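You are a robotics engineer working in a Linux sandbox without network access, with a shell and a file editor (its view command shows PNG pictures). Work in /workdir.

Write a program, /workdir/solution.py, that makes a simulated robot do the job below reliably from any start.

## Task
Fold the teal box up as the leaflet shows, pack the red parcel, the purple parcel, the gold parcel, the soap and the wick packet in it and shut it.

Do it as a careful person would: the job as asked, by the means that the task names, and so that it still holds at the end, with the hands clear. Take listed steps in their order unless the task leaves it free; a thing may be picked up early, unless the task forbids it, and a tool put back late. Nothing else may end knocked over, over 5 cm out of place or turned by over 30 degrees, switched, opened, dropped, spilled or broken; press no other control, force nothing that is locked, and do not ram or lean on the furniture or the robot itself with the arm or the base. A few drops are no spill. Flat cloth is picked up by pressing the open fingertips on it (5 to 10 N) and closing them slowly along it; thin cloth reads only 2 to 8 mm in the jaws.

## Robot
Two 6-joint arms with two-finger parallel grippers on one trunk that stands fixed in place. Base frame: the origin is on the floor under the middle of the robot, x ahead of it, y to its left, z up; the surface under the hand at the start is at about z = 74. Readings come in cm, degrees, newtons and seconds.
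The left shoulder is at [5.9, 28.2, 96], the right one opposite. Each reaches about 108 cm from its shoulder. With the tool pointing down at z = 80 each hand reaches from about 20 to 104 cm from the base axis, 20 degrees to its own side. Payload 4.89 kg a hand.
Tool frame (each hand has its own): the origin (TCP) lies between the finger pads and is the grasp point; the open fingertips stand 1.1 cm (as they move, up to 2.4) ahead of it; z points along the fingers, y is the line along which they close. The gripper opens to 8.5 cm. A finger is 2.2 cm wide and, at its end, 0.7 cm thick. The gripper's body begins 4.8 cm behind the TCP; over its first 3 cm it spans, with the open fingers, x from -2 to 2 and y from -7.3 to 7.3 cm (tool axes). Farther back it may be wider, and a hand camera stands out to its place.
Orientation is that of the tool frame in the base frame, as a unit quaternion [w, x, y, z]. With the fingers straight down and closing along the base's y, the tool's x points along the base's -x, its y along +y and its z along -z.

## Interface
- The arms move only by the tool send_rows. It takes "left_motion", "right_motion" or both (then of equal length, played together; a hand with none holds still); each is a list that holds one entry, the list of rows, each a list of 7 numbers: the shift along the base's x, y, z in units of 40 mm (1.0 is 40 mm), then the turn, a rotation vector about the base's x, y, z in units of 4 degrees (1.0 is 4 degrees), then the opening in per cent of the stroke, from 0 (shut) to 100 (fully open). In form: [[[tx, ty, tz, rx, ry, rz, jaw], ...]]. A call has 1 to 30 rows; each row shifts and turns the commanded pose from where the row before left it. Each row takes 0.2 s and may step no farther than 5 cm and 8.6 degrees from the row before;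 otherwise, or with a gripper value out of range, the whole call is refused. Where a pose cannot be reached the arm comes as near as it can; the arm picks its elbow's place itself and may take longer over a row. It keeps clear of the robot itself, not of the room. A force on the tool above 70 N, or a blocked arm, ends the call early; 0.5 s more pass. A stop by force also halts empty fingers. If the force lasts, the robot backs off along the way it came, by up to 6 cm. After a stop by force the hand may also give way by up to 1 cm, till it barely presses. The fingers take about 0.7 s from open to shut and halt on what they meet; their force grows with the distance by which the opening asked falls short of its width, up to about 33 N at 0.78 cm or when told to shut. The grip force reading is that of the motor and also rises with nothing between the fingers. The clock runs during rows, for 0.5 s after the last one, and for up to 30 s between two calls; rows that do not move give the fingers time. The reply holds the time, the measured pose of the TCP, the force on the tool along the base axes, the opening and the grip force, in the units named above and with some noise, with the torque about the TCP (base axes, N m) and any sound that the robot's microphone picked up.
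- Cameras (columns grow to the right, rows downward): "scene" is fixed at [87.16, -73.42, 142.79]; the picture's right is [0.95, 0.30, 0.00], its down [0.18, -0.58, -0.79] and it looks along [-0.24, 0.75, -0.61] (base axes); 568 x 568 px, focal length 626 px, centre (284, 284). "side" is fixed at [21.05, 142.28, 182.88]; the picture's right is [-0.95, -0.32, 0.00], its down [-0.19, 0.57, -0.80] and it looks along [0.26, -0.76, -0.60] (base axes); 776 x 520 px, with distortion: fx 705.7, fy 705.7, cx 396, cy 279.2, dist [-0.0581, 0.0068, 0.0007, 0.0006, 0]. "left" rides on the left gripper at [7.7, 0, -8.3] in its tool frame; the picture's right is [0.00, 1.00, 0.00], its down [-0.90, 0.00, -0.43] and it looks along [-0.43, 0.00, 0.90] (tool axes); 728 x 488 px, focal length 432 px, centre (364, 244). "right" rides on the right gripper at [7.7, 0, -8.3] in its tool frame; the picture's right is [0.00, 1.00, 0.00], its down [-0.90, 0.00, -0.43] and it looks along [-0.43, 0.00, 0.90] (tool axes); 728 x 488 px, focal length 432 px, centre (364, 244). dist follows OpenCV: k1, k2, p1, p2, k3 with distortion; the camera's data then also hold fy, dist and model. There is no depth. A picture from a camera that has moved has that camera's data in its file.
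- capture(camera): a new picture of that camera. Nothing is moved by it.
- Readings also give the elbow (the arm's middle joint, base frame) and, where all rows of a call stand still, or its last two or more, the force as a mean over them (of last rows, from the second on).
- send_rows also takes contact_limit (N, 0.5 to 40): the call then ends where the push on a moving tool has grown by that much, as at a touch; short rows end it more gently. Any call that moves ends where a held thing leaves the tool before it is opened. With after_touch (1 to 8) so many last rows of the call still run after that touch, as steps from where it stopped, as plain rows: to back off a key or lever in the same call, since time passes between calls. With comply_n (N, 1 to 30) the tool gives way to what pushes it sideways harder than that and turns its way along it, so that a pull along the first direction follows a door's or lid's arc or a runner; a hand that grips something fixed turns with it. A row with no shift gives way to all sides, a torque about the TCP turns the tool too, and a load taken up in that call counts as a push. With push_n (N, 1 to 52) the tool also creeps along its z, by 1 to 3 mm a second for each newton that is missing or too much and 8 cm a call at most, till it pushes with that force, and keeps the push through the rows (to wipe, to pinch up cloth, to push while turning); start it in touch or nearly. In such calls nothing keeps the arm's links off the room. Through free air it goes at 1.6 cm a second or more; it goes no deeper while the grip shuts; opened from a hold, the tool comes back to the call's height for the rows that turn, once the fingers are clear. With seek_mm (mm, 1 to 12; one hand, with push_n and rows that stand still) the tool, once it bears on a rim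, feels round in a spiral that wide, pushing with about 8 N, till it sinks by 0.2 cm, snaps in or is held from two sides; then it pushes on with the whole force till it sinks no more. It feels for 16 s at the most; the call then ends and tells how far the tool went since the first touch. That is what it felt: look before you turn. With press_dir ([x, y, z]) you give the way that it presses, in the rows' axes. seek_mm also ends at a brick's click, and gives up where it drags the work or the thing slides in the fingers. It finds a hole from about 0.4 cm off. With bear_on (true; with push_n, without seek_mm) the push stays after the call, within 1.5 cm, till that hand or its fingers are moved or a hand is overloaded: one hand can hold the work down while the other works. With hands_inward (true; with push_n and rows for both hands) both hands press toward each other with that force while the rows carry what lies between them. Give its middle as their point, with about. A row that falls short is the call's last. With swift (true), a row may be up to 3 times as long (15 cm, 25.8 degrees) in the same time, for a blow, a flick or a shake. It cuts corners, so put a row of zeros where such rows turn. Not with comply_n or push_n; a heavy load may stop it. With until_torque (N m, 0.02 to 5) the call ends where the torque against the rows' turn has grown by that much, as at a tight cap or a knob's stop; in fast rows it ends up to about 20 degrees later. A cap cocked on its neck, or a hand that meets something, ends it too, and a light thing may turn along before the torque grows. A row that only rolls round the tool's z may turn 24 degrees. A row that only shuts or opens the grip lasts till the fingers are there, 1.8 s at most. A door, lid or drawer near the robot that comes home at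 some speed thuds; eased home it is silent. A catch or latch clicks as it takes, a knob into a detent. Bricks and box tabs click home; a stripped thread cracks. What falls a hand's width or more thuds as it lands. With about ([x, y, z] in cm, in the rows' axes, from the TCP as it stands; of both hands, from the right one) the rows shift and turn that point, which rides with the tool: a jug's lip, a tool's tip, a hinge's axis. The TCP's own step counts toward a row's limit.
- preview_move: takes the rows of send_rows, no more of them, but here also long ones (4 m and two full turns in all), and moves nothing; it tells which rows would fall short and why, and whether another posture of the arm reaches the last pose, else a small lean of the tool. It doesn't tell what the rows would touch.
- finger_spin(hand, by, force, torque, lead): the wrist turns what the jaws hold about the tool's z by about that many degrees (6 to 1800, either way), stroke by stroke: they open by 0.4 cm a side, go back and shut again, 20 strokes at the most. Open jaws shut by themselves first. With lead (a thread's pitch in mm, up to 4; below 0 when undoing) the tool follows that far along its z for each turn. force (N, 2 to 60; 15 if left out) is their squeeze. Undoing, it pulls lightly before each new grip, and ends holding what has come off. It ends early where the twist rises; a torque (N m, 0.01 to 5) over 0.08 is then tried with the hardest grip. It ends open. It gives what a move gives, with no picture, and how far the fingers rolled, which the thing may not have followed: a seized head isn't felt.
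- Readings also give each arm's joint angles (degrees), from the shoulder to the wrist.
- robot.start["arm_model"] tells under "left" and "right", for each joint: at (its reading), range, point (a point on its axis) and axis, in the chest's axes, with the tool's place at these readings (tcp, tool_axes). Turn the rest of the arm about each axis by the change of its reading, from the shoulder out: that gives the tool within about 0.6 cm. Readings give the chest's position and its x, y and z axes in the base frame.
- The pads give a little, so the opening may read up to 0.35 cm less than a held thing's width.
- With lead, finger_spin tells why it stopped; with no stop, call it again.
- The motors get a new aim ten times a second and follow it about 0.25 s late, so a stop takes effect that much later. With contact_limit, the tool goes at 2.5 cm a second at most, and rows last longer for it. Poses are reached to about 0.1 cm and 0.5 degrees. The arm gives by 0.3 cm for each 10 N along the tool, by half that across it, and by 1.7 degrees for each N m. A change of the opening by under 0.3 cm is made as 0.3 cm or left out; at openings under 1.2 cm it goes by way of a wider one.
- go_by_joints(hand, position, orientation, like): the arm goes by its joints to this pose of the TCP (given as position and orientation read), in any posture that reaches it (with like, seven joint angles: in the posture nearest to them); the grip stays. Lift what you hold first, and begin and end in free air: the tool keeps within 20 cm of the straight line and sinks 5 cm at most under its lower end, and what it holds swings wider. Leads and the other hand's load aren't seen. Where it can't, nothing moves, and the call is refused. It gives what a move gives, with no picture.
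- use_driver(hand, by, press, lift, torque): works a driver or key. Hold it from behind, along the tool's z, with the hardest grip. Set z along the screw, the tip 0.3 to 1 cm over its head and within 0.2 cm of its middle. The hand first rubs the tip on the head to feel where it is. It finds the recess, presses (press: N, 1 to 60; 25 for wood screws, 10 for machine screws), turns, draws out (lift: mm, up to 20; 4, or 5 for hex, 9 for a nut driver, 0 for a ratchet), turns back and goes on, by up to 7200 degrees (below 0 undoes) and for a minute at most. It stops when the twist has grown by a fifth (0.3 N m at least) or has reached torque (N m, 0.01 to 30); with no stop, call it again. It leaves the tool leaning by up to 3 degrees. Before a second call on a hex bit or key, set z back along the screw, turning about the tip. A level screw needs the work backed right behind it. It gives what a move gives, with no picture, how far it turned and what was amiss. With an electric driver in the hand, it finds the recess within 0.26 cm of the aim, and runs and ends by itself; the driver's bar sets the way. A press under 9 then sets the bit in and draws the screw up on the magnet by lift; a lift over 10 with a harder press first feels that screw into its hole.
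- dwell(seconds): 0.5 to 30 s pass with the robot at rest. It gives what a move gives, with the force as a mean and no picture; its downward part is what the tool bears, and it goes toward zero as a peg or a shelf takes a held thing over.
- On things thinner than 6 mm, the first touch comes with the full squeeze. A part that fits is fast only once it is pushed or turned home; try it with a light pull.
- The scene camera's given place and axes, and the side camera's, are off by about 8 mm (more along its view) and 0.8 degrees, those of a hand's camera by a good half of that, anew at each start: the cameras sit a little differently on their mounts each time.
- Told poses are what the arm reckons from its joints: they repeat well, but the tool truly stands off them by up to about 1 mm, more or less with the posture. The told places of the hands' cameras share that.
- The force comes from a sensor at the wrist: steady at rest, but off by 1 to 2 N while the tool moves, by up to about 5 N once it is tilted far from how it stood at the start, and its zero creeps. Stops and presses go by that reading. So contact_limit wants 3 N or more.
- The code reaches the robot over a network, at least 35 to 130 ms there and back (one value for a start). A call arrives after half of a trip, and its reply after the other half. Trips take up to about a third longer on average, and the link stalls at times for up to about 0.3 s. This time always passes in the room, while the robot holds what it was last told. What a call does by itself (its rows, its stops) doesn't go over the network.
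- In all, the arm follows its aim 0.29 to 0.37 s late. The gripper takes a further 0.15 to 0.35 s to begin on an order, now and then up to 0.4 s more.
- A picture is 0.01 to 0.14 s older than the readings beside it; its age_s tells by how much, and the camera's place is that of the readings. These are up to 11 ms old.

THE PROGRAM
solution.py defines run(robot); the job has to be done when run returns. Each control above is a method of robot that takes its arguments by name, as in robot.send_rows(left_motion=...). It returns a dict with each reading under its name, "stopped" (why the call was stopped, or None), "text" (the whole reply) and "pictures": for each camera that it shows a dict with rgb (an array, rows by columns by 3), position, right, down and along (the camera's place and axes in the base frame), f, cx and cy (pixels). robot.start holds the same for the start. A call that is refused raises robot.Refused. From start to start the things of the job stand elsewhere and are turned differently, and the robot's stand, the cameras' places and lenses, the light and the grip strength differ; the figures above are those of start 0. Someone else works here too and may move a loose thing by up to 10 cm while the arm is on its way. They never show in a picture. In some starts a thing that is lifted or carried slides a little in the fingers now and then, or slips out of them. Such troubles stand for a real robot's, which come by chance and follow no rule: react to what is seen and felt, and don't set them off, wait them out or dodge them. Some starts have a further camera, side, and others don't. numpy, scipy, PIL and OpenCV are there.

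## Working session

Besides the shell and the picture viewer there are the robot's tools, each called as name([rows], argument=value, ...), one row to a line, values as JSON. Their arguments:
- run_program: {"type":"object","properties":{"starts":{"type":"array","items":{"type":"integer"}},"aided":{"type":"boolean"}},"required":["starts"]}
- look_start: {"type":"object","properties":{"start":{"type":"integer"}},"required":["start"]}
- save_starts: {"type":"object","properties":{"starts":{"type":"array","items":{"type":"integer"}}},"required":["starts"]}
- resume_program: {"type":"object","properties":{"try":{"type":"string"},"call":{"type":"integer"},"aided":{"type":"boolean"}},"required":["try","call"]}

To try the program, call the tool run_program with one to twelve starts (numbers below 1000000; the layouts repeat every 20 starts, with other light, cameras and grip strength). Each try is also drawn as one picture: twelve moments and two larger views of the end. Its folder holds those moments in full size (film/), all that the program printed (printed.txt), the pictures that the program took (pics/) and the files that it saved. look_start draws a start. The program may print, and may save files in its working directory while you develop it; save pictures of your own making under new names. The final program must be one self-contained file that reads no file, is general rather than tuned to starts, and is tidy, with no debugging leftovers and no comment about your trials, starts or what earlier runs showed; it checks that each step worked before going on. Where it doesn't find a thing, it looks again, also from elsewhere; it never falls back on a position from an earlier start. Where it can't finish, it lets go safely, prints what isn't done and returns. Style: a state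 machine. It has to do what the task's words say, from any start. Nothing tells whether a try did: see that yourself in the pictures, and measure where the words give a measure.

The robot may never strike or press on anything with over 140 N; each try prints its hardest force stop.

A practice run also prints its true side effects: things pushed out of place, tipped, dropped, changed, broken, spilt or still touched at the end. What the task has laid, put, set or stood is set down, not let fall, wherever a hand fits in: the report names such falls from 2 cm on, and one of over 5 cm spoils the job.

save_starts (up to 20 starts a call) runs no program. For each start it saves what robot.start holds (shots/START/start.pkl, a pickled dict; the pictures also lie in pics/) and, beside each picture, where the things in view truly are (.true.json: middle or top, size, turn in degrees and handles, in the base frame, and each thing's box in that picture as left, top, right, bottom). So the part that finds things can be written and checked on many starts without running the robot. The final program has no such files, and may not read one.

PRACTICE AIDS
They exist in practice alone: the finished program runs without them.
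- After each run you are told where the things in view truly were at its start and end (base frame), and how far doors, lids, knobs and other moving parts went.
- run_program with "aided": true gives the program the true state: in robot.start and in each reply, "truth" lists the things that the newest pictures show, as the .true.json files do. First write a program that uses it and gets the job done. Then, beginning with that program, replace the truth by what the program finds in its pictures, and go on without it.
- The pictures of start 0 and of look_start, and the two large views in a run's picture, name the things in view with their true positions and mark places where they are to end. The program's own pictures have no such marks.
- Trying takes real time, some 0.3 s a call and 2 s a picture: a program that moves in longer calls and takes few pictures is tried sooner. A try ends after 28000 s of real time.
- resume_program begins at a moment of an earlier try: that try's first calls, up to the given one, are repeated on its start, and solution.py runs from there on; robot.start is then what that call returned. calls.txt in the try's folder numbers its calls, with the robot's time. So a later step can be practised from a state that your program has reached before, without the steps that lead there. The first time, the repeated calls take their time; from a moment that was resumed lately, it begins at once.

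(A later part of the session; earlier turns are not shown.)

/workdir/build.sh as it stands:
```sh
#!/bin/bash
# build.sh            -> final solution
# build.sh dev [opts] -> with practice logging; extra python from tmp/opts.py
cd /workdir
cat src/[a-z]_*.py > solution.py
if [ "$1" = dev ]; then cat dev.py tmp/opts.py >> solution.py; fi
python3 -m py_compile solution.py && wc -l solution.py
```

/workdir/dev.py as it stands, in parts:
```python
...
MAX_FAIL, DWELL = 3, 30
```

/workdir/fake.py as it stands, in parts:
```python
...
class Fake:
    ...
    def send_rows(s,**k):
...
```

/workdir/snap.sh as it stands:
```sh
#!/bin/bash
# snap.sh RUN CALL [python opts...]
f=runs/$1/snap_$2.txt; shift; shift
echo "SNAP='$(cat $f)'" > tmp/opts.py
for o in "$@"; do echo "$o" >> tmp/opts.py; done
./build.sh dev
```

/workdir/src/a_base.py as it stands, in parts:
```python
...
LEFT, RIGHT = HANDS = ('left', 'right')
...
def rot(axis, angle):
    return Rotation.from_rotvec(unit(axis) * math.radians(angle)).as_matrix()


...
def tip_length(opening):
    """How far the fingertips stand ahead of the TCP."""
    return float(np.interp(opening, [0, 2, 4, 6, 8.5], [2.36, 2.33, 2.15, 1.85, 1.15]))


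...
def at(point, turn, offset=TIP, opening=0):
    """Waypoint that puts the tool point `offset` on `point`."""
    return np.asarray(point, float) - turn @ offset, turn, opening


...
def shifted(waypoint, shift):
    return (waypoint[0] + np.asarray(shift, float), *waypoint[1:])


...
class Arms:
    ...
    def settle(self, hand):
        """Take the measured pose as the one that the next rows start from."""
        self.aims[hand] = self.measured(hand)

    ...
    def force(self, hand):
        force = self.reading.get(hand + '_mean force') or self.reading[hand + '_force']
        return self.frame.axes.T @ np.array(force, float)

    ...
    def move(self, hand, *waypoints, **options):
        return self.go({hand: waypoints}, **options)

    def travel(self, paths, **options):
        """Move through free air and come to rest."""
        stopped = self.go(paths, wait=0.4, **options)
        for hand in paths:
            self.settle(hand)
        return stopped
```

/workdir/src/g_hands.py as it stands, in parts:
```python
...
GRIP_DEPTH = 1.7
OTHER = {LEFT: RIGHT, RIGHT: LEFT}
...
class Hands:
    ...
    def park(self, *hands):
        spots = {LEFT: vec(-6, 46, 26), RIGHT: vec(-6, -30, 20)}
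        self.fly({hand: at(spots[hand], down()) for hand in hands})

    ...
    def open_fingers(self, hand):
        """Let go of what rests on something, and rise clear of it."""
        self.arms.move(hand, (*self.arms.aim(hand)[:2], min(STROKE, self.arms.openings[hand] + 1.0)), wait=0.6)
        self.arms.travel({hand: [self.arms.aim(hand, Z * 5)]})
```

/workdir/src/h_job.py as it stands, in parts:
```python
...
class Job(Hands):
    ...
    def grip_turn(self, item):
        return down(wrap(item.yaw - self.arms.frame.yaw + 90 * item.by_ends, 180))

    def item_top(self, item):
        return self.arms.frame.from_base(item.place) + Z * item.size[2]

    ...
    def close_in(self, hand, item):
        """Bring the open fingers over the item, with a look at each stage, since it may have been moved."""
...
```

resume_program(try="046_start63", call=128)

```text
start 63: the program ran to its end; ended at 712 s after 181 calls; force stops 0; side effects: gift red broken; gift purple broken; picture: runs/048_start63/film.png
truly, at the start (base frame, cm): teal box middle [65.2, -18.8, 74.1], turned -3.0 degrees; red parcel middle [53.9, -52.8, 75.7], turned 68.0 degrees; teal box inside top [65.2, -18.6, 74.3], turned -3.0 degrees; purple parcel middle [66.2, -48.6, 75.7], turned 27.0 degrees; gold parcel middle [54.7, 26.3, 75.7], turned 5.0 degrees; soap middle [89.0, -38.0, 75.5], turned -102.0 degrees; wick packet middle [69.1, 32.1, 75.5], turned 55.0 degrees; teal box left front ear middle [50.0, -30.7, 74.1], turned to 0.0 degrees (shut 90.0, open 0.0); teal box inner wall middle [64.3, -36.9, 74.1], turned to 0.0 degrees (shut 90.0, open 0.0); teal box wall top middle [64.4, -34.2, 74.1], turned to -0.0 degrees (shut 90.0, open 0.0); teal box front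 wall middle [64.6, -31.4, 74.1], turned to -0.0 degrees (shut 90.0, open 0.0); teal box lid flap middle [67.2, 17.6, 74.1], turned to 0.0 degrees (shut 90.0, open 0.0); teal box left side middle [50.6, -18.0, 74.1], turned to 0.0 degrees (shut 90.0, open 0.0); teal box lid middle [66.5, 5.9, 74.1], turned to 0.0 degrees (shut 90.0, open 0.0); teal box left lid wing middle [52.9, 7.0, 74.1], turned to 0.0 degrees (shut 90.0, open 0.0); teal box right lid wing middle [80.2, 5.5, 74.1], turned to 0.0 degrees (shut 90.0, open 0.0)
truly, at the end (base frame, cm): teal box middle [67.4, -16.7, 74.1], turned -2.0 degrees; red parcel middle [53.9, -52.8, 75.7], turned 68.0 degrees; teal box inside top [67.4, -16.5, 74.3], turned -2.0 degrees; purple parcel middle [66.2, -48.6, 75.7], turned 27.0 degrees; gold parcel middle [54.7, 26.3, 75.7], turned 5.0 degrees; soap middle [89.0, -38.0, 75.5], turned -102.0 degrees; wick packet middle [69.1, 32.1, 75.5], turned 55.0 degrees; teal box wall top middle [67.0, -26.5, 79.1], turned to 82.1 degrees (shut 90.0, open 0.0); teal box front wall middle [67.0, -26.8, 76.6], turned to 89.5 degrees (shut 90.0, open 0.0); teal box lid flap middle [68.8, 19.7, 74.3], turned to 1.3 degrees (shut 90.0, open 0.0); teal box left lid wing middle [54.7, 8.9, 74.3], turned to 0.0 degrees (shut 90.0, open 0.0); teal box lid middle [68.4, 8.0, 74.3], turned to -2.1 degrees (shut 90.0, open 0.0); teal box left side middle [55.2, -16.2, 76.6], turned to 89.9 degrees (shut 90.0, open 0.0); teal box right lid wing middle [82.0, 7.8, 74.3], turned to 0.0 degrees (shut 90.0, open 0.0); green deck middle [67.2, -91.0, 74.7], turned -90.0 degrees; wheel set middle [84.7, -81.9, 77.0], turned -90.0 degrees
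truly, parts that move: teal box left front ear turns from 90 (shut) to 0 (open) degrees: 0 at the start, 0 to 0 on the way, 0 at the end; teal box inner wall turns from 90 (shut) to 0 (open) degrees: 0 at the start, 0 to 97 on the way, 96.9 at the end; teal box wall top turns from 90 (shut) to 0 (open) degrees: -0 at the start, -0 to 82.1 on the way, 82.1 at the end; teal box front wall turns from 90 (shut) to 0 (open) degrees: -0 at the start, -0 to 89.5 on the way, 89.5 at the end; teal box lid flap turns from 90 (shut) to 0 (open) degrees: 0 at the start, 0 to 1.4 on the way, 1.3 at the end; teal box left side turns from 90 (shut) to 0 (open) degrees: 0 at the start, 0 to 89.9 on the way, 89.9 at the end; teal box lid turns from 90 (shut) to 0 (open) degrees: 0 at the start, -2.1 to 0 on the way, -2.1 at the end; teal box left lid wing turns from 90 (shut) to 0 (open) degrees: 0 at the start, 0 to 0 on the way, 0 at the end
['stopped', 'text', 'taken', 'pictures']
air 6.6 ['5.07/5.6(3.1)', '4.83/2.1(2.3)', '4.79/0.0(2.1)', '4.79/0.2(2.0)', '4.79/0.1(2.3)', '4.79/0.2(2.1)', '4.79/0.0(2.1)', '4.79/0.0(2.1)']
air 5.32 ['4.79/0.2(2.1)', '4.79/0.0(1.9)', '4.79/0.1(2.1)', '4.79/0.0(2.1)', '4.79/0.1(2.1)', '4.79/0.1(2.1)', '4.79/0.1(2.1)', '4.83/0.1(1.9)']
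air short ['4.90/0.0(1.9S)', '4.83/0.8(1.3)', '4.83/1.3(1.4)', '4.83/0.6(1.3)', '4.83/0.7(1.3)', '4.83/0.7(1.3)', '4.90/0.7(1.9)', '4.90/0.5(1.1)', '4.79/0.3(1.9)', '4.83/0.5(1.3)', '4.83/0.5(1.3)', '4.79/0.1(1.9)', '4.83/0.6(1.3)', '4.83/0.3(1.3)', '4.76/0.0(1.3)', '4.83/0.0(1.3)']
purple parcel 5.32 4.86 (12.4)4.93/1.8(2.1) 0(1.7)4.96/0.8(1.9) 0(1.3)4.93/2.5(2.2) 0(1.5)4.83/5.9(2.3) 1(1.7)4.93/2.3(2.1) 1(1.7)4.83/6.2(1.9) 1(1.7)4.96/1.0(2.1) 0(1.3)4.93/1.8(2.1)
purple parcel 5.32 4.82 0(1.5)4.93/2.8(2.1) 1(1.7)4.90/3.3(1.9) 0(1.8)4.93/0.0(2.0S) 1(1.7)4.79/0.0(1.9) 0(1.5)4.79/0.0(2.1) 0(1.5)4.79/0.0(1.9) 1(1.7)4.79/0.0(2.1) 1(1.7)4.79/0.0(1.9)
purple parcel 5.32 4.78 1(1.7)4.79/0.0(2.1) 0(1.5)4.79/0.1(2.1) 0(1.7)4.79/0.0(2.1) 2(1.7)4.79/0.1(2.1) 0(1.5)4.79/0.0(2.1) 1(1.7)4.79/0.1(2.1) 0(1.9)4.79/0.1(1.9) 0(1.7)4.79/0.1(2.1)
red parcel 6.6 4.86 (13.0)4.96/1.9(2.1) 0(1.7)4.93/2.8(2.1) 1(2.1)4.83/6.7(2.5) 1(1.9)4.90/6.3(2.1) 1(1.7)4.93/2.5(2.3) 0(1.7)4.96/1.3(2.1) 1(1.9)4.93/2.3(2.3) 0(1.9)4.90/6.3(2.3)
red parcel 6.6 4.82 1(1.9)4.93/2.0(2.1) 0(1.7)4.93/3.1(2.1) 1(1.9)4.90/3.6(2.1) 0(1.7)4.93/0.0(2.0S) 0(1.7)4.79/0.1(2.1) 0(1.7)4.79/0.0(2.1) 1(1.9)4.79/0.1(2.3) 1(1.7)4.79/0.1(2.1)
red parcel 6.6 4.78 1(1.7)4.79/0.1(2.1) 0(1.9)4.79/0.1(2.1) 1(1.7)4.79/0.1(2.1) 0(1.7)4.79/0.1(2.1) 2(1.9)4.79/0.1(2.1) 0(1.8)4.79/0.2(2.1) 0(1.6)4.79/0.1(2.2) 1(1.7)4.79/0.0(2.1)
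END t712
```

```bash
cd /workdir && cat > tmp/exp0.py <<'E'
MAX_FAIL=1;DWELL=1
def FIRST(job):
    job.now='x'
    arms=job.arms; R=job.robot.r
    def jaw(hand,ask,n=5,dz=0,**k):
        asks=ask if isinstance(ask,list) else [ask]
        r=R.send_rows(**{hand+'_motion':[[[0,0,dz*(-1)**i,0,0,0,100*a/8.5] for i,a in enumerate(asks+asks[-1:]*(n-1))]]},**k); arms.openings[hand]=asks[-1]
        arms.reading=r
        return r[hand+'_grip_width'],r[hand+'_grip_force'],r['stopped']
    for item,(tag,proc,count) in zip(job.items,PROCS):
        hand=LEFT if item is job.items[2] else RIGHT
        job.park(OTHER[hand])
        job.close_in(hand,item)
        turn=job.grip_turn(item)
        gripping = at(job.item_top(item) - Z * GRIP_DEPTH, turn, Z * tip_length(item.width), item.width + 1.8)
        arms.travel({hand: [shifted(gripping, Z * 2.6)]})
        arms.move(hand, gripping, contact_limit=4)
        out=[];bad=0
        for k in range(count):
            w,g,s=proc(lambda *a,**kw:jaw(hand,*a,**kw))
            out.append(f"{round(w*100)%100}/{g:.1f}{'S' if s else ''}")
            bad=bad+1 if g<0.35 else 0
            if bad==3: break
        print(tag,len(out),*out)
        job.open_fingers(hand); arms.settle(hand)
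    return None
E
cat > tmp/exp.py <<'E'
PROCS=[('5.4>4.90',lambda j:(j(5.4,1),j(4.90,3))[-1],50),
       ('6.6>4.68',lambda j:(j(6.6,1),j(4.68,3))[-1],50),
       ('5.5>5.02>4.70',lambda j:(j(5.5,1),j(5.02,2),j(4.70,3))[-1],50)]
E
./snap.sh 046_start63 128 "$(cat tmp/exp0.py tmp/exp.py)"
```

```text
1454 solution.py
```

resume_program(try="046_start63", call=128)

```text
start 63: the program ran to its end; ended at 936 s after 380 calls; force stops 0; side effects: none; picture: runs/049_start63/film.png
truly, at the start (base frame, cm): teal box middle [65.2, -18.8, 74.1], turned -3.0 degrees; red parcel middle [53.9, -52.8, 75.7], turned 68.0 degrees; teal box inside top [65.2, -18.6, 74.3], turned -3.0 degrees; purple parcel middle [66.2, -48.6, 75.7], turned 27.0 degrees; gold parcel middle [54.7, 26.3, 75.7], turned 5.0 degrees; soap middle [89.0, -38.0, 75.5], turned -102.0 degrees; wick packet middle [69.1, 32.1, 75.5], turned 55.0 degrees; teal box left front ear middle [50.0, -30.7, 74.1], turned to 0.0 degrees (shut 90.0, open 0.0); teal box inner wall middle [64.3, -36.9, 74.1], turned to 0.0 degrees (shut 90.0, open 0.0); teal box wall top middle [64.4, -34.2, 74.1], turned to -0.0 degrees (shut 90.0, open 0.0); teal box front wall middle [64.6, -31.4, 74.1], turned to -0.0 degrees (shut 90.0, open 0.0); teal box lid flap middle [67.2, 17.6, 74.1], turned to 0.0 degrees (shut 90.0, open 0.0); teal box left side middle [50.6, -18.0, 74.1], turned to 0.0 degrees (shut 90.0, open 0.0); teal box lid middle [66.5, 5.9, 74.1], turned to 0.0 degrees (shut 90.0, open 0.0); teal box left lid wing middle [52.9, 7.0, 74.1], turned to 0.0 degrees (shut 90.0, open 0.0); teal box right lid wing middle [80.2, 5.5, 74.1], turned to 0.0 degrees (shut 90.0, open 0.0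)
truly, at the end (base frame, cm): teal box middle [65.7, -16.8, 74.1], turned -3.0 degrees; red parcel middle [53.9, -52.9, 75.7], turned 68.0 degrees; teal box inside top [65.7, -16.7, 74.3], turned -3.0 degrees; purple parcel middle [66.2, -48.7, 75.7], turned 27.0 degrees; gold parcel middle [54.7, 26.2, 75.7], turned 5.0 degrees; soap middle [89.0, -38.0, 75.5], turned -102.0 degrees; wick packet middle [69.1, 32.1, 75.5], turned 55.0 degrees; teal box lid flap middle [67.8, 19.5, 74.2], turned to 1.4 degrees (shut 90.0, open 0.0); teal box left lid wing middle [53.6, 9.0, 74.2], turned to 0.0 degrees (shut 90.0, open 0.0); teal box lid middle [67.1, 7.8, 74.2], turned to -1.0 degrees (shut 90.0, open 0.0); teal box wall top middle [65.1, -26.7, 79.1], turned to 82.1 degrees (shut 90.0, open 0.0); teal box front wall middle [65.1, -27.0, 76.6], turned to 89.5 degrees (shut 90.0, open 0.0); teal box inner wall middle [65.2, -26.3, 76.7], turned to 97.0 degrees (shut 90.0, open 0.0); teal box right lid wing middle [80.8, 7.4, 74.2], turned to 0.0 degrees (shut 90.0, open 0.0); teal box left back ear middle [56.9, -6.9, 76.6], turned to 97.4 degrees (shut 90.0, open 0.0); teal box back wall middle [66.4, -4.2, 74.2], turned to 0.8 degrees (shut 90.0, open 0.0)
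truly, parts that move: teal box left front ear turns from 90 (shut) to 0 (open) degrees: 0 at the start, 0 to 0 on the way, 0 at the end; teal box inner wall turns from 90 (shut) to 0 (open) degrees: 0 at the start, 0 to 97 on the way, 97 at the end; teal box wall top turns from 90 (shut) to 0 (open) degrees: -0 at the start, -0 to 82.1 on the way, 82.1 at the end; teal box front wall turns from 90 (shut) to 0 (open) degrees: -0 at the start, -0 to 89.5 on the way, 89.5 at the end; teal box lid flap turns from 90 (shut) to 0 (open) degrees: 0 at the start, 0 to 1.4 on the way, 1.4 at the end; teal box left side turns from 90 (shut) to 0 (open) degrees: 0 at the start, 0 to 89.9 on the way, 89.9 at the end; teal box lid turns from 90 (shut) to 0 (open) degrees: 0 at the start, -1 to 0 on the way, -1 at the end; teal box left lid wing turns from 90 (shut) to 0 (open) degrees: 0 at the start, 0 to 0 on the way, 0 at the end
5.4>4.90 50 96/2.0 96/1.3 0/1.0 93/1.3 96/0.9 0/0.8 93/1.3 96/0.9 0/0.9 93/2.0 96/0.5 0/1.1 93/1.8 96/0.9 0/0.9 93/1.6 96/0.5 0/0.8 93/1.7 96/1.5 96/0.7 93/1.9 96/1.0 0/0.6 93/1.8 96/1.2 96/0.2 93/1.6 96/1.5 0/1.5 93/1.9 96/1.3 0/0.7 93/2.1 96/0.7 0/1.0 93/2.1 96/0.8 96/0.9 93/1.8 96/0.8 96/0.2 93/1.6 96/0.7 0/0.5 93/1.3 96/0.7 0/0.9 93/1.4 96/1.1
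6.6>4.68 50 83/6.6 83/7.4 83/8.4 83/8.2 90/5.2 83/6.8 83/7.7 83/7.4 83/8.4 83/8.0 83/7.7 83/8.7 83/8.5 83/8.0 83/7.9 83/8.6 90/5.7 83/7.9 83/6.8 83/7.8 83/8.6 90/5.4 83/7.5 83/8.3 90/5.4 83/8.2 90/5.5 83/8.3 90/6.0 83/8.3 83/8.3 83/7.8 83/8.0 83/8.7 83/7.9 83/8.0 83/8.8 83/8.0 83/7.9 83/7.1 83/7.4 83/7.5 83/8.7 90/5.2 83/8.2 90/5.1 83/7.2 83/7.8 83/8.0 83/7.6
5.5>5.02>4.70 50 90/6.0 73/1.3S 76/0.4 76/1.4 73/1.3 76/0.1 76/0.6 73/2.1 76/1.2 76/0.1 76/0.8 73/1.7 76/0.7 76/0.5 73/1.0 76/0.8 76/0.9 76/0.2 73/1.8 76/1.2 76/0.9 73/1.6 76/1.4 76/0.6 76/0.7 73/1.6 76/0.9 76/0.3 76/0.6 73/1.7 76/1.3 76/0.6 76/0.3 73/1.5 76/1.3 76/0.6 76/1.0 73/1.3 76/0.8 76/0.7 76/0.7 73/1.4 76/1.2 76/0.4 73/1.2 76/0.7 76/0.2 76/0.7 73/1.8 76/1.6
END t936
```

```bash
cd /workdir && cat > tmp/exp1.py <<'E'
MAX_FAIL=1;DWELL=1
def FIRST(job):
    job.now='x'
    arms=job.arms; R=job.robot.r
    def jaw(hand,ask,n=5,dz=0,**k):
        asks=ask if isinstance(ask,list) else [ask]
        r=R.send_rows(**{hand+'_motion':[[[0,0,dz*(-1)**i,0,0,0,100*a/8.5] for i,a in enumerate(asks+asks[-1:]*(n-1))]]},**k); arms.openings[hand]=asks[-1]
        arms.reading=r
        return r[hand+'_grip_width'],r[hand+'_grip_force'],r['stopped']
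    item=job.items[4]; hand=LEFT
    job.park(OTHER[hand])
    job.close_in(hand,item)
    turn=job.grip_turn(item)
    gripping = at(job.item_top(item) - Z * GRIP_DEPTH, turn, Z * tip_length(item.width), item.width + 1.8)
    arms.travel({hand: [shifted(gripping, Z * 2.6)]})
    arms.move(hand, gripping, contact_limit=4)
    for tag,proc,count in PROCS:
        out=[]
        for k in range(count):
            w,g,s=proc(lambda *a,**kw:jaw(hand,*a,**kw))
            out.append(f"{g:.0f}{'S' if s else ''}"+(f"({w})" if g>12 else ''))
        print(tag,w,*out)
    jaw(hand,8.1,1); jaw(hand,6.3,1)
    print('hold',*[(lambda r:f"{r[hand+'_grip_width']}/{r[hand+'_grip_force']}")(R.dwell(seconds=0.5)) for k in range(20)])
    job.open_fingers(hand); arms.settle(hand)
    return None
E
cat > tmp/exp.py <<'E'
PROCS=[('8.1>6.32',lambda j:(j(8.1,1),j(6.32,3))[-1],30),
       ('6.82>6.32',lambda j:(j(6.82,1),j(6.32,3))[-1],30),
       ('8.1>6.18',lambda j:(j(8.1,1),j(6.18,3))[-1],30),
       ('6.52>6.2',lambda j:(j(7,1),j(6.52,2),j(6.2,3))[-1],20),
       ('6.42>6.1',lambda j:(j(7,1),j(6.42,2),j(6.1,3))[-1],20),
       ('moving 8.1>6.32',lambda j:(j(8.1,1),j(6.32,6,0.01))[-1],30),
       ('8.1>6.25',lambda j:(j(8.1,1),j(6.25,3))[-1],30)]
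E
./snap.sh 046_start63 128 "$(cat tmp/exp1.py tmp/exp.py)"
```

```text
1458 solution.py
```

resume_program(try="046_start63", call=128)

```text
start 63: the program ran to its end; ended at 1078 s after 454 calls; force stops 0; side effects: none; picture: runs/050_start63/film.png
truly, at the start (base frame, cm): teal box middle [65.2, -18.8, 74.1], turned -3.0 degrees; red parcel middle [53.9, -52.8, 75.7], turned 68.0 degrees; teal box inside top [65.2, -18.6, 74.3], turned -3.0 degrees; purple parcel middle [66.2, -48.6, 75.7], turned 27.0 degrees; gold parcel middle [54.7, 26.3, 75.7], turned 5.0 degrees; soap middle [89.0, -38.0, 75.5], turned -102.0 degrees; wick packet middle [69.1, 32.1, 75.5], turned 55.0 degrees; teal box left front ear middle [50.0, -30.7, 74.1], turned to 0.0 degrees (shut 90.0, open 0.0); teal box inner wall middle [64.3, -36.9, 74.1], turned to 0.0 degrees (shut 90.0, open 0.0); teal box wall top middle [64.4, -34.2, 74.1], turned to -0.0 degrees (shut 90.0, open 0.0); teal box front wall middle [64.6, -31.4, 74.1], turned to -0.0 degrees (shut 90.0, open 0.0); teal box lid flap middle [67.2, 17.6, 74.1], turned to 0.0 degrees (shut 90.0, open 0.0); teal box left side middle [50.6, -18.0, 74.1], turned to 0.0 degrees (shut 90.0, open 0.0); teal box lid middle [66.5, 5.9, 74.1], turned to 0.0 degrees (shut 90.0, open 0.0); teal box left lid wing middle [52.9, 7.0, 74.1], turned to 0.0 degrees (shut 90.0, open 0.0); teal box right lid wing middle [80.2, 5.5, 74.1], turned to 0.0 degrees (shut 90.0, open 0.0)
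truly, at the end (base frame, cm): teal box middle [65.7, -16.8, 74.1], turned -3.0 degrees; red parcel middle [53.9, -52.8, 75.7], turned 68.0 degrees; teal box inside top [65.7, -16.7, 74.3], turned -3.0 degrees; purple parcel middle [66.2, -48.6, 75.7], turned 27.0 degrees; gold parcel middle [54.7, 26.3, 75.7], turned 5.0 degrees; soap middle [89.0, -38.0, 75.5], turned -102.0 degrees; wick packet middle [69.0, 32.1, 75.5], turned 55.0 degrees; teal box lid flap middle [67.8, 19.5, 74.2], turned to 1.4 degrees (shut 90.0, open 0.0); teal box lid middle [67.2, 7.8, 74.2], turned to -1.0 degrees (shut 90.0, open 0.0); teal box wall top middle [65.2, -26.7, 79.1], turned to 82.1 degrees (shut 90.0, open 0.0); teal box right lid wing middle [80.8, 7.4, 74.2], turned to 0.0 degrees (shut 90.0, open 0.0); teal box front wall middle [65.1, -27.0, 76.6], turned to 89.5 degrees (shut 90.0, open 0.0); teal box left lid wing middle [53.6, 9.0, 74.2], turned to 0.0 degrees (shut 90.0, open 0.0); teal box inner wall middle [65.2, -26.3, 76.7], turned to 97.0 degrees (shut 90.0, open 0.0); teal box left side middle [53.6, -16.1, 76.6], turned to 89.9 degrees (shut 90.0, open 0.0); teal box back wall middle [66.5, -4.2, 74.2], turned to 0.8 degrees (shut 90.0, open 0.0)
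truly, parts that move: teal box left front ear turns from 90 (shut) to 0 (open) degrees: 0 at the start, 0 to 0 on the way, 0 at the end; teal box inner wall turns from 90 (shut) to 0 (open) degrees: 0 at the start, 0 to 97 on the way, 97 at the end; teal box wall top turns from 90 (shut) to 0 (open) degrees: -0 at the start, -0 to 82.1 on the way, 82.1 at the end; teal box front wall turns from 90 (shut) to 0 (open) degrees: -0 at the start, -0 to 89.5 on the way, 89.5 at the end; teal box lid flap turns from 90 (shut) to 0 (open) degrees: 0 at the start, 0 to 1.4 on the way, 1.4 at the end; teal box left side turns from 90 (shut) to 0 (open) degrees: 0 at the start, 0 to 89.9 on the way, 89.9 at the end; teal box lid turns from 90 (shut) to 0 (open) degrees: 0 at the start, -1 to 0 on the way, -1 at the end; teal box left lid wing turns from 90 (shut) to 0 (open) degrees: 0 at the start, 0 to 0 on the way, 0 at the end
8.1>6.32 6.49 4 4 4 4 4 4 4 4 4 3 3 4 4 4 3 4 4 4 4 4 4 4 4 3 4 4 4 4 4 4
6.82>6.32 6.49 4 4 4 3 4 4 4 4 3 4 4 4 4 4 4 3 4 4 4 4 3 4 4 3 4 4 5 2S 4 4
8.1>6.18 6.43 11 8 10 8 7 8 7 7 7 8 8 8 7 8 8 7 8 10 9 8 8 8 7 7 7 7 7 7 7 8
6.52>6.2 6.39 7 9 9 9 9 8 7 7 8 7 7 8 8 8 8 8 7 7 10 9
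6.42>6.1 6.39 13(6.39) 13(6.39) 13(6.39) 14(6.39) 14(6.39) 14(6.39) 14(6.39) 13(6.39) 14(6.39) 13(6.39) 14(6.39) 13(6.39) 14(6.39) 14(6.39) 13(6.39) 14(6.39) 14(6.39) 14(6.39) 14(6.39) 14(6.39)
moving 8.1>6.32 6.43 4 3 3 4 4 3 4 4 4 4 4 4 4 4 4 4 4 4 4 4 3 3 3 4 3 4 4 4 3 4
8.1>6.25 6.43 6 8 9 5 9 4 8 5 9 5 8 5 8 6 8 5 9 5 8 5 8 5 7 8 8 8 8 9 5 9
hold 6.43/4.5 6.43/4.5 6.43/4.7 6.43/5.0 6.43/4.5 6.43/4.7 6.43/5.0 6.43/4.7 6.43/4.6 6.43/4.2 6.43/4.5 6.43/4.7 6.43/4.7 6.43/4.9 6.43/5.2 6.43/5.2 6.43/4.4 6.43/4.5 6.43/4.4 6.43/4.7
END t1078
```

```bash
cd /workdir && cat > tmp/exp2.py <<'E'
MAX_FAIL=1;DWELL=1
def FIRST(job):
    job.now='x'
    arms=job.arms; R=job.robot.r
    def rows(hand,rs,ask,**k):
        r=R.send_rows(**{hand+'_motion':[[[x/4,y/4,z/4,0,0,a/4,100*ask/8.5] for x,y,z,a in rs]]},**k); arms.openings[hand]=ask
        arms.reading=r
        return r
    still=[(0,0,0,0)]
    for item,asks in zip(job.items,ASKS):
        if not asks: continue
        hand=LEFT if item is job.items[2] else RIGHT
        job.park(OTHER[hand])
        out=[]
        for n,ask in enumerate(asks):
            if n%6==0:
                job.close_in(hand,item)
                turn=job.grip_turn(item)
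                gripping = at(job.item_top(item) - Z * GRIP_DEPTH, turn, Z * tip_length(item.width), item.width + 1.8)
                arms.travel({hand: [shifted(gripping, Z * 2.6)]})
                arms.move(hand, gripping, contact_limit=4)
            rows(hand,still*5,6.6); f0=arms.force(hand)[2]
            r=rows(hand,still*3,ask); s=f"{ask}:{r[hand+'_grip_force']}"+'S'*bool(r['stopped'])
            r=rows(hand,[(0,0,1.5,0),(-4.5,0,0,8),(4.5,0,0,-8),(0,0,4.5,0),(0,0,-4.5,0),(-4.5,0,0,0),(4.5,0,0,0)]+still*6,ask)
            s+=f">{r[hand+'_grip_force']},{f0-arms.force(hand)[2]:.2f}"+'S'*bool(r['stopped'])
            out.append(s)
            if r['stopped']: print(r['stopped']); break
            rows(hand,[(0,0,-1,0),(0,0,-0.5,0)]+still,ask)
            rows(hand,still,6.6)
        print(item.name,*out)
        arms.settle(hand); job.open_fingers(hand)
    return None
E
cat > tmp/exp.py <<'E'
ASKS=[[4.90]*18,[4.68]*24,[4.90]*9+[4.92]*6+[4.94]*6+[4.96]*3]
E
./snap.sh 046_start63 128 "$(cat tmp/exp2.py tmp/exp.py)"
```

```text
1458 solution.py
```

resume_program(try="046_start63", call=128)

```text
start 63: the program ran to its end; ended at 1173 s after 408 calls; force stops 0; side effects: gift red broken; gift gold broken; picture: runs/051_start63/film.png
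truly, at the start (base frame, cm): teal box middle [65.2, -18.8, 74.1], turned -3.0 degrees; red parcel middle [53.9, -52.8, 75.7], turned 68.0 degrees; teal box inside top [65.2, -18.6, 74.3], turned -3.0 degrees; purple parcel middle [66.2, -48.6, 75.7], turned 27.0 degrees; gold parcel middle [54.7, 26.3, 75.7], turned 5.0 degrees; soap middle [89.0, -38.0, 75.5], turned -102.0 degrees; wick packet middle [69.1, 32.1, 75.5], turned 55.0 degrees; teal box left front ear middle [50.0, -30.7, 74.1], turned to 0.0 degrees (shut 90.0, open 0.0); teal box inner wall middle [64.3, -36.9, 74.1], turned to 0.0 degrees (shut 90.0, open 0.0); teal box wall top middle [64.4, -34.2, 74.1], turned to -0.0 degrees (shut 90.0, open 0.0); teal box front wall middle [64.6, -31.4, 74.1], turned to -0.0 degrees (shut 90.0, open 0.0); teal box lid flap middle [67.2, 17.6, 74.1], turned to 0.0 degrees (shut 90.0, open 0.0); teal box left side middle [50.6, -18.0, 74.1], turned to 0.0 degrees (shut 90.0, open 0.0); teal box lid middle [66.5, 5.9, 74.1], turned to 0.0 degrees (shut 90.0, open 0.0); teal box left lid wing middle [52.9, 7.0, 74.1], turned to 0.0 degrees (shut 90.0, open 0.0); teal box right lid wing middle [80.2, 5.5, 74.1], turned to 0.0 degrees (shut 90.0, open 0.0)
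truly, at the end (base frame, cm): teal box middle [65.7, -16.8, 74.1], turned -3.0 degrees; red parcel middle [50.4, -53.5, 75.3], turned 72.0 degrees; teal box inside top [65.7, -16.7, 74.3], turned -3.0 degrees; purple parcel middle [66.3, -48.7, 75.7], turned 27.0 degrees; gold parcel middle [49.9, 26.8, 75.4], turned 6.0 degrees; soap middle [89.0, -38.0, 75.5], turned -102.0 degrees; wick packet middle [69.1, 32.1, 75.5], turned 55.0 degrees; teal box left lid wing middle [53.6, 9.0, 74.2], turned to 0.0 degrees (shut 90.0, open 0.0); teal box lid flap middle [67.8, 19.5, 74.2], turned to 1.4 degrees (shut 90.0, open 0.0); teal box lid middle [67.1, 7.8, 74.2], turned to -1.0 degrees (shut 90.0, open 0.0); teal box wall top middle [65.2, -26.7, 79.1], turned to 82.1 degrees (shut 90.0, open 0.0); teal box front wall middle [65.1, -27.0, 76.6], turned to 89.5 degrees (shut 90.0, open 0.0); teal box inner wall middle [65.2, -26.3, 76.7], turned to 97.0 degrees (shut 90.0, open 0.0); teal box left back ear middle [56.9, -6.9, 76.6], turned to 97.4 degrees (shut 90.0, open 0.0); teal box back wall middle [66.5, -4.2, 74.2], turned to 0.8 degrees (shut 90.0, open 0.0); teal box left side middle [53.6, -16.1, 76.6], turned to 89.9 degrees (shut 90.0, open 0.0)
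truly, parts that move: teal box left front ear turns from 90 (shut) to 0 (open) degrees: 0 at the start, 0 to 0 on the way, 0 at the end; teal box inner wall turns from 90 (shut) to 0 (open) degrees: 0 at the start, 0 to 97 on the way, 97 at the end; teal box wall top turns from 90 (shut) to 0 (open) degrees: -0 at the start, -0 to 82.1 on the way, 82.1 at the end; teal box front wall turns from 90 (shut) to 0 (open) degrees: -0 at the start, -0 to 89.5 on the way, 89.5 at the end; teal box lid flap turns from 90 (shut) to 0 (open) degrees: 0 at the start, 0 to 1.4 on the way, 1.4 at the end; teal box left side turns from 90 (shut) to 0 (open) degrees: 0 at the start, 0 to 89.9 on the way, 89.9 at the end; teal box lid turns from 90 (shut) to 0 (open) degrees: 0 at the start, -1 to 0 on the way, -1 at the end; teal box left lid wing turns from 90 (shut) to 0 (open) degrees: 0 at the start, 0 to 0 on the way, 0 at the end
red parcel 4.9:2.0>1.2,0.87 4.9:1.2>0.3,-1.10 4.9:0.1>0.0,-0.06 4.9:0.0>0.1,0.54 4.9:0.0>0.0,-0.35 4.9:0.0>0.0,-0.33 4.9:1.6>1.5,0.72 4.9:0.9>0.0,-0.01 4.9:0.2>0.2,0.06 4.9:0.7>0.1,0.18 4.9:0.2>0.0,0.42 4.9:0.2>0.1,-0.01 4.9:1.3>2.1,0.92 4.9:1.1>0.1,0.33 4.9:0.4>0.2,0.73 4.9:0.1>0.0,-0.49 4.9:0.1>0.0,0.17 4.9:0.1>0.1,-0.50
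purple parcel 4.68:7.7>7.7,1.84 4.68:7.5>7.1,1.36 4.68:7.2>6.9,0.59 4.68:8.5>8.2,1.48 4.68:5.1>5.0,1.23 4.68:7.6>7.8,0.93 4.68:7.0>7.2,1.39 4.68:8.5>8.3,1.12 4.68:9.0>8.8,0.91 4.68:5.4>5.3,0.66 4.68:7.3>7.5,1.40 4.68:7.7>8.2,0.71 4.68:7.5>8.2,1.06 4.68:7.2>6.5,1.38 4.68:7.6>7.7,1.13 4.68:7.8>7.1,1.25 4.68:7.7>7.8,1.67 4.68:6.8>7.0,0.98 4.68:6.8>7.8,1.39 4.68:6.9>6.4,0.69 4.68:8.5>7.4,1.07 4.68:7.7>8.1,1.27 4.68:8.3>8.5,1.10 4.68:8.1>7.6,1.26
gold parcel 4.9:0.9>0.5,1.08 4.9:0.8>0.2,-1.39 4.9:1.0>0.0,-0.54 4.9:0.2>0.0,0.37 4.9:0.0>0.0,0.13 4.9:0.5>0.0,-0.45 4.9:1.4>1.3,1.03 4.9:1.4>0.0,0.40 4.9:0.2>0.0,-0.05 4.92:0.7>0.0,-0.16 4.92:0.7>0.0,0.43 4.92:0.6>0.1,-0.05 4.92:0.3>0.1,0.84 4.92:0.1>0.1,0.44 4.92:0.0>0.0,-0.31 4.94:0.2>0.0,0.59 4.94:0.4>0.0,-0.49 4.94:0.7>0.1,-0.37 4.94:1.4>0.9,0.36 4.94:0.6>0.1,0.74 4.94:0.0>0.1,0.09 4.96:0.3>0.0,0.04 4.96:0.0>0.0,0.36 4.96:0.4>0.1,-0.43
END t1173
```

```bash
cd /workdir
cat > tmp/exp3.py <<'E'
MAX_FAIL=1;DWELL=1
def FIRST(job):
    job.now='x'
    arms=job.arms; R=job.robot.r; rng=np.random.default_rng(1)
    def jaw(hand,ask,n=5,dz=0,**k):
        asks=ask if isinstance(ask,list) else [ask]
        r=R.send_rows(**{hand+'_motion':[[[0,0,dz*(-1)**i,0,0,0,100*a/8.5] for i,a in enumerate(asks+asks[-1:]*(n-1))]]},**k); arms.openings[hand]=asks[-1]
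        arms.reading=r
        if r['stopped']: arms.settle(hand); print('S',end='')
        return r[hand+'_grip_width'],r[hand+'_grip_force'],r['stopped']
    for item,(tag,proc,count) in zip(job.items,PROCS):
        hand=LEFT if item is job.items[2] else RIGHT
        job.park(OTHER[hand])
        job.close_in(hand,item)
        turn=job.grip_turn(item)
        gripping = at(job.item_top(item) - Z * GRIP_DEPTH, turn, Z * tip_length(item.width), 6.6)
        arms.travel({hand: [shifted(gripping, Z * 2.6)]})
        arms.move(hand, gripping, contact_limit=4)
        out=[]
        for k in range(count):
            arms.move(hand,(gripping[0]+turn[:,1]*rng.uniform(-.2,.2),rot(Z,rng.uniform(-1.5,1.5))@turn,6.6),wait=0.4)
            w,g,s=proc(lambda *a,**kw:jaw(hand,*a,**kw))
            out.append(g)
            if g<2.6: break
            jaw(hand,6.6,1)
        print(tag,len(out),'last',w,g,'hist',np.bincount(np.int32(out)))
        job.open_fingers(hand); arms.settle(hand)
    return None
E
cat > tmp/exp.py <<'E'
PROCS=[('direct 4.68',lambda j:j(4.68,3),100),
       ('centred 4.68',lambda j:(j(4.97,1),j(6.6,1),j(4.68,3))[-1],80),
       ('direct 4.6',lambda j:j(4.6,3),100)]
E
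./snap.sh 044_start47 136 "$(cat tmp/exp3.py tmp/exp.py)"
```

```text
1456 solution.py
```

resume_program(try="044_start47", call=136)

```text
start 47: the program ran to its end; ended at 1004 s after 403 calls; force stops 0; side effects: gift red broken; picture: runs/052_start47/film.png
truly, at the start (base frame, cm): teal box middle [58.5, -14.7, 74.1], turned 19.0 degrees; red parcel middle [71.7, -40.2, 75.7], turned -59.0 degrees; teal box inside top [58.5, -14.5, 74.3], turned 19.0 degrees; purple parcel middle [45.8, -44.7, 75.7], turned 35.0 degrees; gold parcel middle [42.8, 33.1, 75.7], turned 163.0 degrees; soap middle [62.1, -52.1, 75.5], turned -76.0 degrees; wick packet middle [71.6, 16.5, 75.5], turned 32.0 degrees; teal box lid middle [50.4, 8.7, 74.1], turned to 0.0 degrees (shut 90.0, open 0.0); teal box right lid wing middle [63.2, 13.5, 74.1], turned to 0.0 degrees (shut 90.0, open 0.0); teal box lid flap middle [46.6, 19.7, 74.1], turned to 0.0 degrees (shut 90.0, open 0.0); teal box back wall middle [54.4, -2.7, 74.1], turned to -0.0 degrees (shut 90.0, open 0.0); teal box right back ear middle [68.2, 2.0, 74.1], turned to 0.0 degrees (shut 90.0, open 0.0); teal box left lid wing middle [37.4, 4.5, 74.1], turned to 0.0 degrees (shut 90.0, open 0.0); teal box left back ear middle [40.6, -7.6, 74.1], turned to 0.0 degrees (shut 90.0, open 0.0); teal box inner wall middle [64.5, -31.8, 74.1], turned to 0.0 degrees (shut 90.0, open 0.0); teal box left front ear middle [48.9, -31.5, 74.1], turned to 0.0 degrees (shut 90.0, open 0.0)
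truly, at the end (base frame, cm): teal box middle [65.1, -24.2, 74.1], turned 20.0 degrees; red parcel middle [71.7, -40.2, 75.7], turned -58.0 degrees; teal box inside top [65.1, -24.1, 74.3], turned 20.0 degrees; purple parcel middle [45.8, -44.7, 75.7], turned 34.0 degrees; gold parcel middle [42.8, 32.9, 75.7], turned 163.0 degrees; soap middle [62.1, -52.1, 75.5], turned -76.0 degrees; wick packet middle [71.6, 16.5, 75.5], turned 32.0 degrees; teal box lid flap middle [52.5, 9.9, 74.2], turned to 1.4 degrees (shut 90.0, open 0.0); teal box wall top middle [68.6, -33.5, 79.1], turned to 83.8 degrees (shut 90.0, open 0.0); teal box front wall middle [68.7, -33.8, 76.6], turned to 89.4 degrees (shut 90.0, open 0.0); teal box inner wall middle [68.4, -33.1, 76.7], turned to 95.3 degrees (shut 90.0, open 0.0); teal box left side middle [53.7, -28.4, 76.6], turned to 89.9 degrees (shut 90.0, open 0.0); teal box lid middle [56.5, -1.0, 74.2], turned to -0.8 degrees (shut 90.0, open 0.0); teal box left lid wing middle [43.6, -5.5, 74.2], turned to 0.1 degrees (shut 90.0, open 0.0); teal box right lid wing middle [69.2, 4.0, 74.2], turned to 0.0 degrees (shut 90.0, open 0.0); teal box right side middle [76.6, -20.0, 76.6], turned to 89.3 degrees (shut 90.0, open 0.0)
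truly, parts that move: teal box lid turns from 90 (shut) to 0 (open) degrees: 0 at the start, -0.8 to 0 on the way, -0.8 at the end; teal box right lid wing turns from 90 (shut) to 0 (open) degrees: 0 at the start, 0 to 0 on the way, 0 at the end; teal box lid flap turns from 90 (shut) to 0 (open) degrees: 0 at the start, 0 to 1.4 on the way, 1.4 at the end; teal box back wall turns from 90 (shut) to 0 (open) degrees: -0 at the start, -0 to 0.6 on the way, 0.6 at the end; teal box right back ear turns from 90 (shut) to 0 (open) degrees: 0 at the start, 0 to 96.4 on the way, 96.3 at the end; teal box left lid wing turns from 90 (shut) to 0 (open) degrees: 0 at the start, 0 to 0.1 on the way, 0.1 at the end; teal box left back ear turns from 90 (shut) to 0 (open) degrees: 0 at the start, 0 to 96.3 on the way, 96.2 at the end; teal box inner wall turns from 90 (shut) to 0 (open) degrees: 0 at the start, 0 to 95.3 on the way, 95.3 at the end
Sdirect 4.68 18 last 4.68 0.0 hist [1 0 0 0 0 4 3 1 7 2]
Scentred 4.68 4 last 4.72 1.8 hist [0 1 0 0 0 1 0 0 1 1]
direct 4.6 100 last 4.84 11.3 hist [ 0  0  0  0  0  0  0  0 14 30 11 43  2]
END t1004
```

```bash
cd /workdir && cat > tmp/exp.py <<'E'
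def ladder(asks):
    it=iter(asks)
    def f(j):
        a=next(it); r=j(a,3); print(f'{a}:{r[1]:.0f}',end=' '); return r
    return f
PROCS=[('direct 4.6',lambda j:j(4.6,3),100),
       ('direct 4.55',lambda j:j(4.55,3),100),
       ('ladder',ladder(np.repeat([4.55,4.5,4.45,4.4,4.35,4.3],6)),36)]
E
./snap.sh 044_start47 136 "$(cat tmp/exp3.py tmp/exp.py)"
```

```text
1461 solution.py
```

resume_program(try="044_start47", call=136)

```text
start 47: the program ran to its end; ended at 1154 s after 498 calls; force stops 0; side effects: gift purple broken; picture: runs/053_start47/film.png
truly, at the start (base frame, cm): teal box middle [58.5, -14.7, 74.1], turned 19.0 degrees; red parcel middle [71.7, -40.2, 75.7], turned -59.0 degrees; teal box inside top [58.5, -14.5, 74.3], turned 19.0 degrees; purple parcel middle [45.8, -44.7, 75.7], turned 35.0 degrees; gold parcel middle [42.8, 33.1, 75.7], turned 163.0 degrees; soap middle [62.1, -52.1, 75.5], turned -76.0 degrees; wick packet middle [71.6, 16.5, 75.5], turned 32.0 degrees; teal box lid middle [50.4, 8.7, 74.1], turned to 0.0 degrees (shut 90.0, open 0.0); teal box right lid wing middle [63.2, 13.5, 74.1], turned to 0.0 degrees (shut 90.0, open 0.0); teal box lid flap middle [46.6, 19.7, 74.1], turned to 0.0 degrees (shut 90.0, open 0.0); teal box back wall middle [54.4, -2.7, 74.1], turned to -0.0 degrees (shut 90.0, open 0.0); teal box right back ear middle [68.2, 2.0, 74.1], turned to 0.0 degrees (shut 90.0, open 0.0); teal box left lid wing middle [37.4, 4.5, 74.1], turned to 0.0 degrees (shut 90.0, open 0.0); teal box left back ear middle [40.6, -7.6, 74.1], turned to 0.0 degrees (shut 90.0, open 0.0); teal box inner wall middle [64.5, -31.8, 74.1], turned to 0.0 degrees (shut 90.0, open 0.0); teal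 box left front ear middle [48.9, -31.5, 74.1], turned to 0.0 degrees (shut 90.0, open 0.0)
truly, at the end (base frame, cm): teal box middle [65.1, -24.2, 74.1], turned 20.0 degrees; red parcel middle [71.6, -40.5, 75.7], turned -60.0 degrees; teal box inside top [65.1, -24.1, 74.3], turned 20.0 degrees; purple parcel middle [45.8, -44.6, 75.7], turned 33.0 degrees; gold parcel middle [42.8, 33.0, 75.7], turned 163.0 degrees; soap middle [62.1, -52.1, 75.5], turned -76.0 degrees; wick packet middle [71.6, 16.5, 75.5], turned 32.0 degrees; teal box lid flap middle [52.5, 9.9, 74.2], turned to 1.4 degrees (shut 90.0, open 0.0); teal box wall top middle [68.6, -33.5, 79.1], turned to 83.8 degrees (shut 90.0, open 0.0); teal box front wall middle [68.7, -33.8, 76.6], turned to 89.4 degrees (shut 90.0, open 0.0); teal box inner wall middle [68.4, -33.1, 76.7], turned to 95.3 degrees (shut 90.0, open 0.0); teal box left side middle [53.8, -28.5, 76.6], turned to 89.9 degrees (shut 90.0, open 0.0); teal box lid middle [56.5, -1.0, 74.2], turned to -0.8 degrees (shut 90.0, open 0.0); teal box left lid wing middle [43.6, -5.5, 74.2], turned to 0.1 degrees (shut 90.0, open 0.0); teal box right side middle [76.6, -20.0, 76.6], turned to 89.3 degrees (shut 90.0, open 0.0); teal box right lid wing middle [69.2, 4.0, 74.2], turned to 0.0 degrees (shut 90.0, open 0.0)
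truly, parts that move: teal box lid turns from 90 (shut) to 0 (open) degrees: 0 at the start, -0.8 to 0 on the way, -0.8 at the end; teal box right lid wing turns from 90 (shut) to 0 (open) degrees: 0 at the start, 0 to 0 on the way, 0 at the end; teal box lid flap turns from 90 (shut) to 0 (open) degrees: 0 at the start, 0 to 1.4 on the way, 1.4 at the end; teal box back wall turns from 90 (shut) to 0 (open) degrees: -0 at the start, -0 to 0.6 on the way, 0.6 at the end; teal box right back ear turns from 90 (shut) to 0 (open) degrees: 0 at the start, 0 to 96.4 on the way, 96.3 at the end; teal box left lid wing turns from 90 (shut) to 0 (open) degrees: 0 at the start, 0 to 0.1 on the way, 0.1 at the end; teal box left back ear turns from 90 (shut) to 0 (open) degrees: 0 at the start, 0 to 96.3 on the way, 96.2 at the end; teal box inner wall turns from 90 (shut) to 0 (open) degrees: 0 at the start, 0 to 95.3 on the way, 95.3 at the end
direct 4.6 100 last 4.84 9.0 hist [ 0  0  0  0  0  0  0  0 19 27 12 42]
Sdirect 4.55 20 last 4.91 0.1 hist [1 0 0 0 0 1 0 1 4 8 5]
4.55:10 4.55:8 4.55:8 4.55:8 4.55:8 4.55:8 4.5:14 4.5:11 4.5:11 4.5:12 4.5:12 4.5:11 4.45:14 4.45:14 4.45:15 4.45:15 4.45:11 4.45:12 4.4:15 4.4:9 4.4:8 4.4:8 4.4:8 4.4:8 4.35:14 4.35:12 4.35:12 4.35:11 4.35:12 4.35:12 4.3:14 4.3:14 4.3:13 4.3:13 4.3:12 4.3:14 ladder 36 last 4.56 14.1 hist [ 0  0  0  0  0  0  0  2  8  1  0 10  4  4  5  2]
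END t1154
```

```bash
cd /workdir && cat > tmp/exp.py <<'E'
def two(a,b):
    def f(j):
        r=j(a,2)
        if r[2]: print('(stage1)',r[:2])
        return j(b,3)
    return f
PROCS=[('4.90>4.59',two(4.90,4.59),100),
       ('4.93>4.62',two(4.93,4.62),100),
       ('4.96>4.65',two(4.96,4.65),100)]
E
./snap.sh 044_start47 136 "$(cat tmp/exp3.py tmp/exp.py)"
```

```text
1462 solution.py
```

resume_program(try="044_start47", call=136)

```text
start 47: the program ran to its end; ended at 1092 s after 469 calls; force stops 0; side effects: gift purple broken; gift gold broken; picture: runs/054_start47/film.png
truly, at the start (base frame, cm): teal box middle [58.5, -14.7, 74.1], turned 19.0 degrees; red parcel middle [71.7, -40.2, 75.7], turned -59.0 degrees; teal box inside top [58.5, -14.5, 74.3], turned 19.0 degrees; purple parcel middle [45.8, -44.7, 75.7], turned 35.0 degrees; gold parcel middle [42.8, 33.1, 75.7], turned 163.0 degrees; soap middle [62.1, -52.1, 75.5], turned -76.0 degrees; wick packet middle [71.6, 16.5, 75.5], turned 32.0 degrees; teal box lid middle [50.4, 8.7, 74.1], turned to 0.0 degrees (shut 90.0, open 0.0); teal box right lid wing middle [63.2, 13.5, 74.1], turned to 0.0 degrees (shut 90.0, open 0.0); teal box lid flap middle [46.6, 19.7, 74.1], turned to 0.0 degrees (shut 90.0, open 0.0); teal box back wall middle [54.4, -2.7, 74.1], turned to -0.0 degrees (shut 90.0, open 0.0); teal box right back ear middle [68.2, 2.0, 74.1], turned to 0.0 degrees (shut 90.0, open 0.0); teal box left lid wing middle [37.4, 4.5, 74.1], turned to 0.0 degrees (shut 90.0, open 0.0); teal box left back ear middle [40.6, -7.6, 74.1], turned to 0.0 degrees (shut 90.0, open 0.0); teal box inner wall middle [64.5, -31.8, 74.1], turned to 0.0 degrees (shut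 90.0, open 0.0); teal box left front ear middle [48.9, -31.5, 74.1], turned to 0.0 degrees (shut 90.0, open 0.0)
truly, at the end (base frame, cm): teal box middle [65.1, -24.2, 74.1], turned 20.0 degrees; red parcel middle [71.3, -40.0, 75.7], turned -60.0 degrees; teal box inside top [65.1, -24.1, 74.3], turned 20.0 degrees; purple parcel middle [45.7, -44.6, 75.7], turned 35.0 degrees; gold parcel middle [42.8, 33.2, 75.7], turned 163.0 degrees; soap middle [62.1, -52.1, 75.5], turned -76.0 degrees; wick packet middle [71.6, 16.5, 75.5], turned 32.0 degrees; teal box lid flap middle [52.5, 9.9, 74.2], turned to 1.4 degrees (shut 90.0, open 0.0); teal box wall top middle [68.6, -33.5, 79.1], turned to 83.8 degrees (shut 90.0, open 0.0); teal box front wall middle [68.7, -33.8, 76.6], turned to 89.4 degrees (shut 90.0, open 0.0); teal box inner wall middle [68.4, -33.1, 76.7], turned to 95.3 degrees (shut 90.0, open 0.0); teal box left side middle [53.8, -28.5, 76.6], turned to 89.9 degrees (shut 90.0, open 0.0); teal box lid middle [56.5, -1.0, 74.2], turned to -0.8 degrees (shut 90.0, open 0.0); teal box left lid wing middle [43.6, -5.5, 74.2], turned to 0.1 degrees (shut 90.0, open 0.0); teal box right side middle [76.6, -20.0, 76.6], turned to 89.3 degrees (shut 90.0, open 0.0); teal box right lid wing middle [69.2, 4.0, 74.2], turned to 0.0 degrees (shut 90.0, open 0.0)
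truly, parts that move: teal box lid turns from 90 (shut) to 0 (open) degrees: 0 at the start, -0.8 to 0 on the way, -0.8 at the end; teal box right lid wing turns from 90 (shut) to 0 (open) degrees: 0 at the start, 0 to 0 on the way, 0 at the end; teal box lid flap turns from 90 (shut) to 0 (open) degrees: 0 at the start, 0 to 1.4 on the way, 1.4 at the end; teal box back wall turns from 90 (shut) to 0 (open) degrees: -0 at the start, -0 to 0.6 on the way, 0.6 at the end; teal box right back ear turns from 90 (shut) to 0 (open) degrees: 0 at the start, 0 to 96.4 on the way, 96.3 at the end; teal box left lid wing turns from 90 (shut) to 0 (open) degrees: 0 at the start, 0 to 0.1 on the way, 0.1 at the end; teal box left back ear turns from 90 (shut) to 0 (open) degrees: 0 at the start, 0 to 96.3 on the way, 96.2 at the end; teal box inner wall turns from 90 (shut) to 0 (open) degrees: 0 at the start, 0 to 95.3 on the way, 95.3 at the end
4.90>4.59 100 last 4.76 6.7 hist [ 0  0  0  0  0  1 14  3 25 50  2  3  1  1]
S4.93>4.62 3 last 4.61 0.2 hist [1 0 0 0 1 1]
S4.96>4.65 7 last 4.63 0.0 hist [1 0 0 0 0 0 1 2 1 2]
END t1092
```

```bash
cd /workdir
grep -o "== pack #[0-9]*" runs/044_start55/printed.txt | head -1; cat > tmp/exp.py <<'E'
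PROCS=[('direct 4.6',lambda j:j(4.6,3),120),
       ('direct 4.6',lambda j:j(4.6,3),120),
       ('direct 4.53',lambda j:j(4.53,3),120)]
E
n=$(grep -o "== pack #[0-9]*" runs/044_start55/printed.txt | head -1 | grep -o "[0-9]*"); ./snap.sh 044_start55 $n "$(cat tmp/exp3.py tmp/exp.py)"
```

```text
== pack #135
1456 solution.py
```

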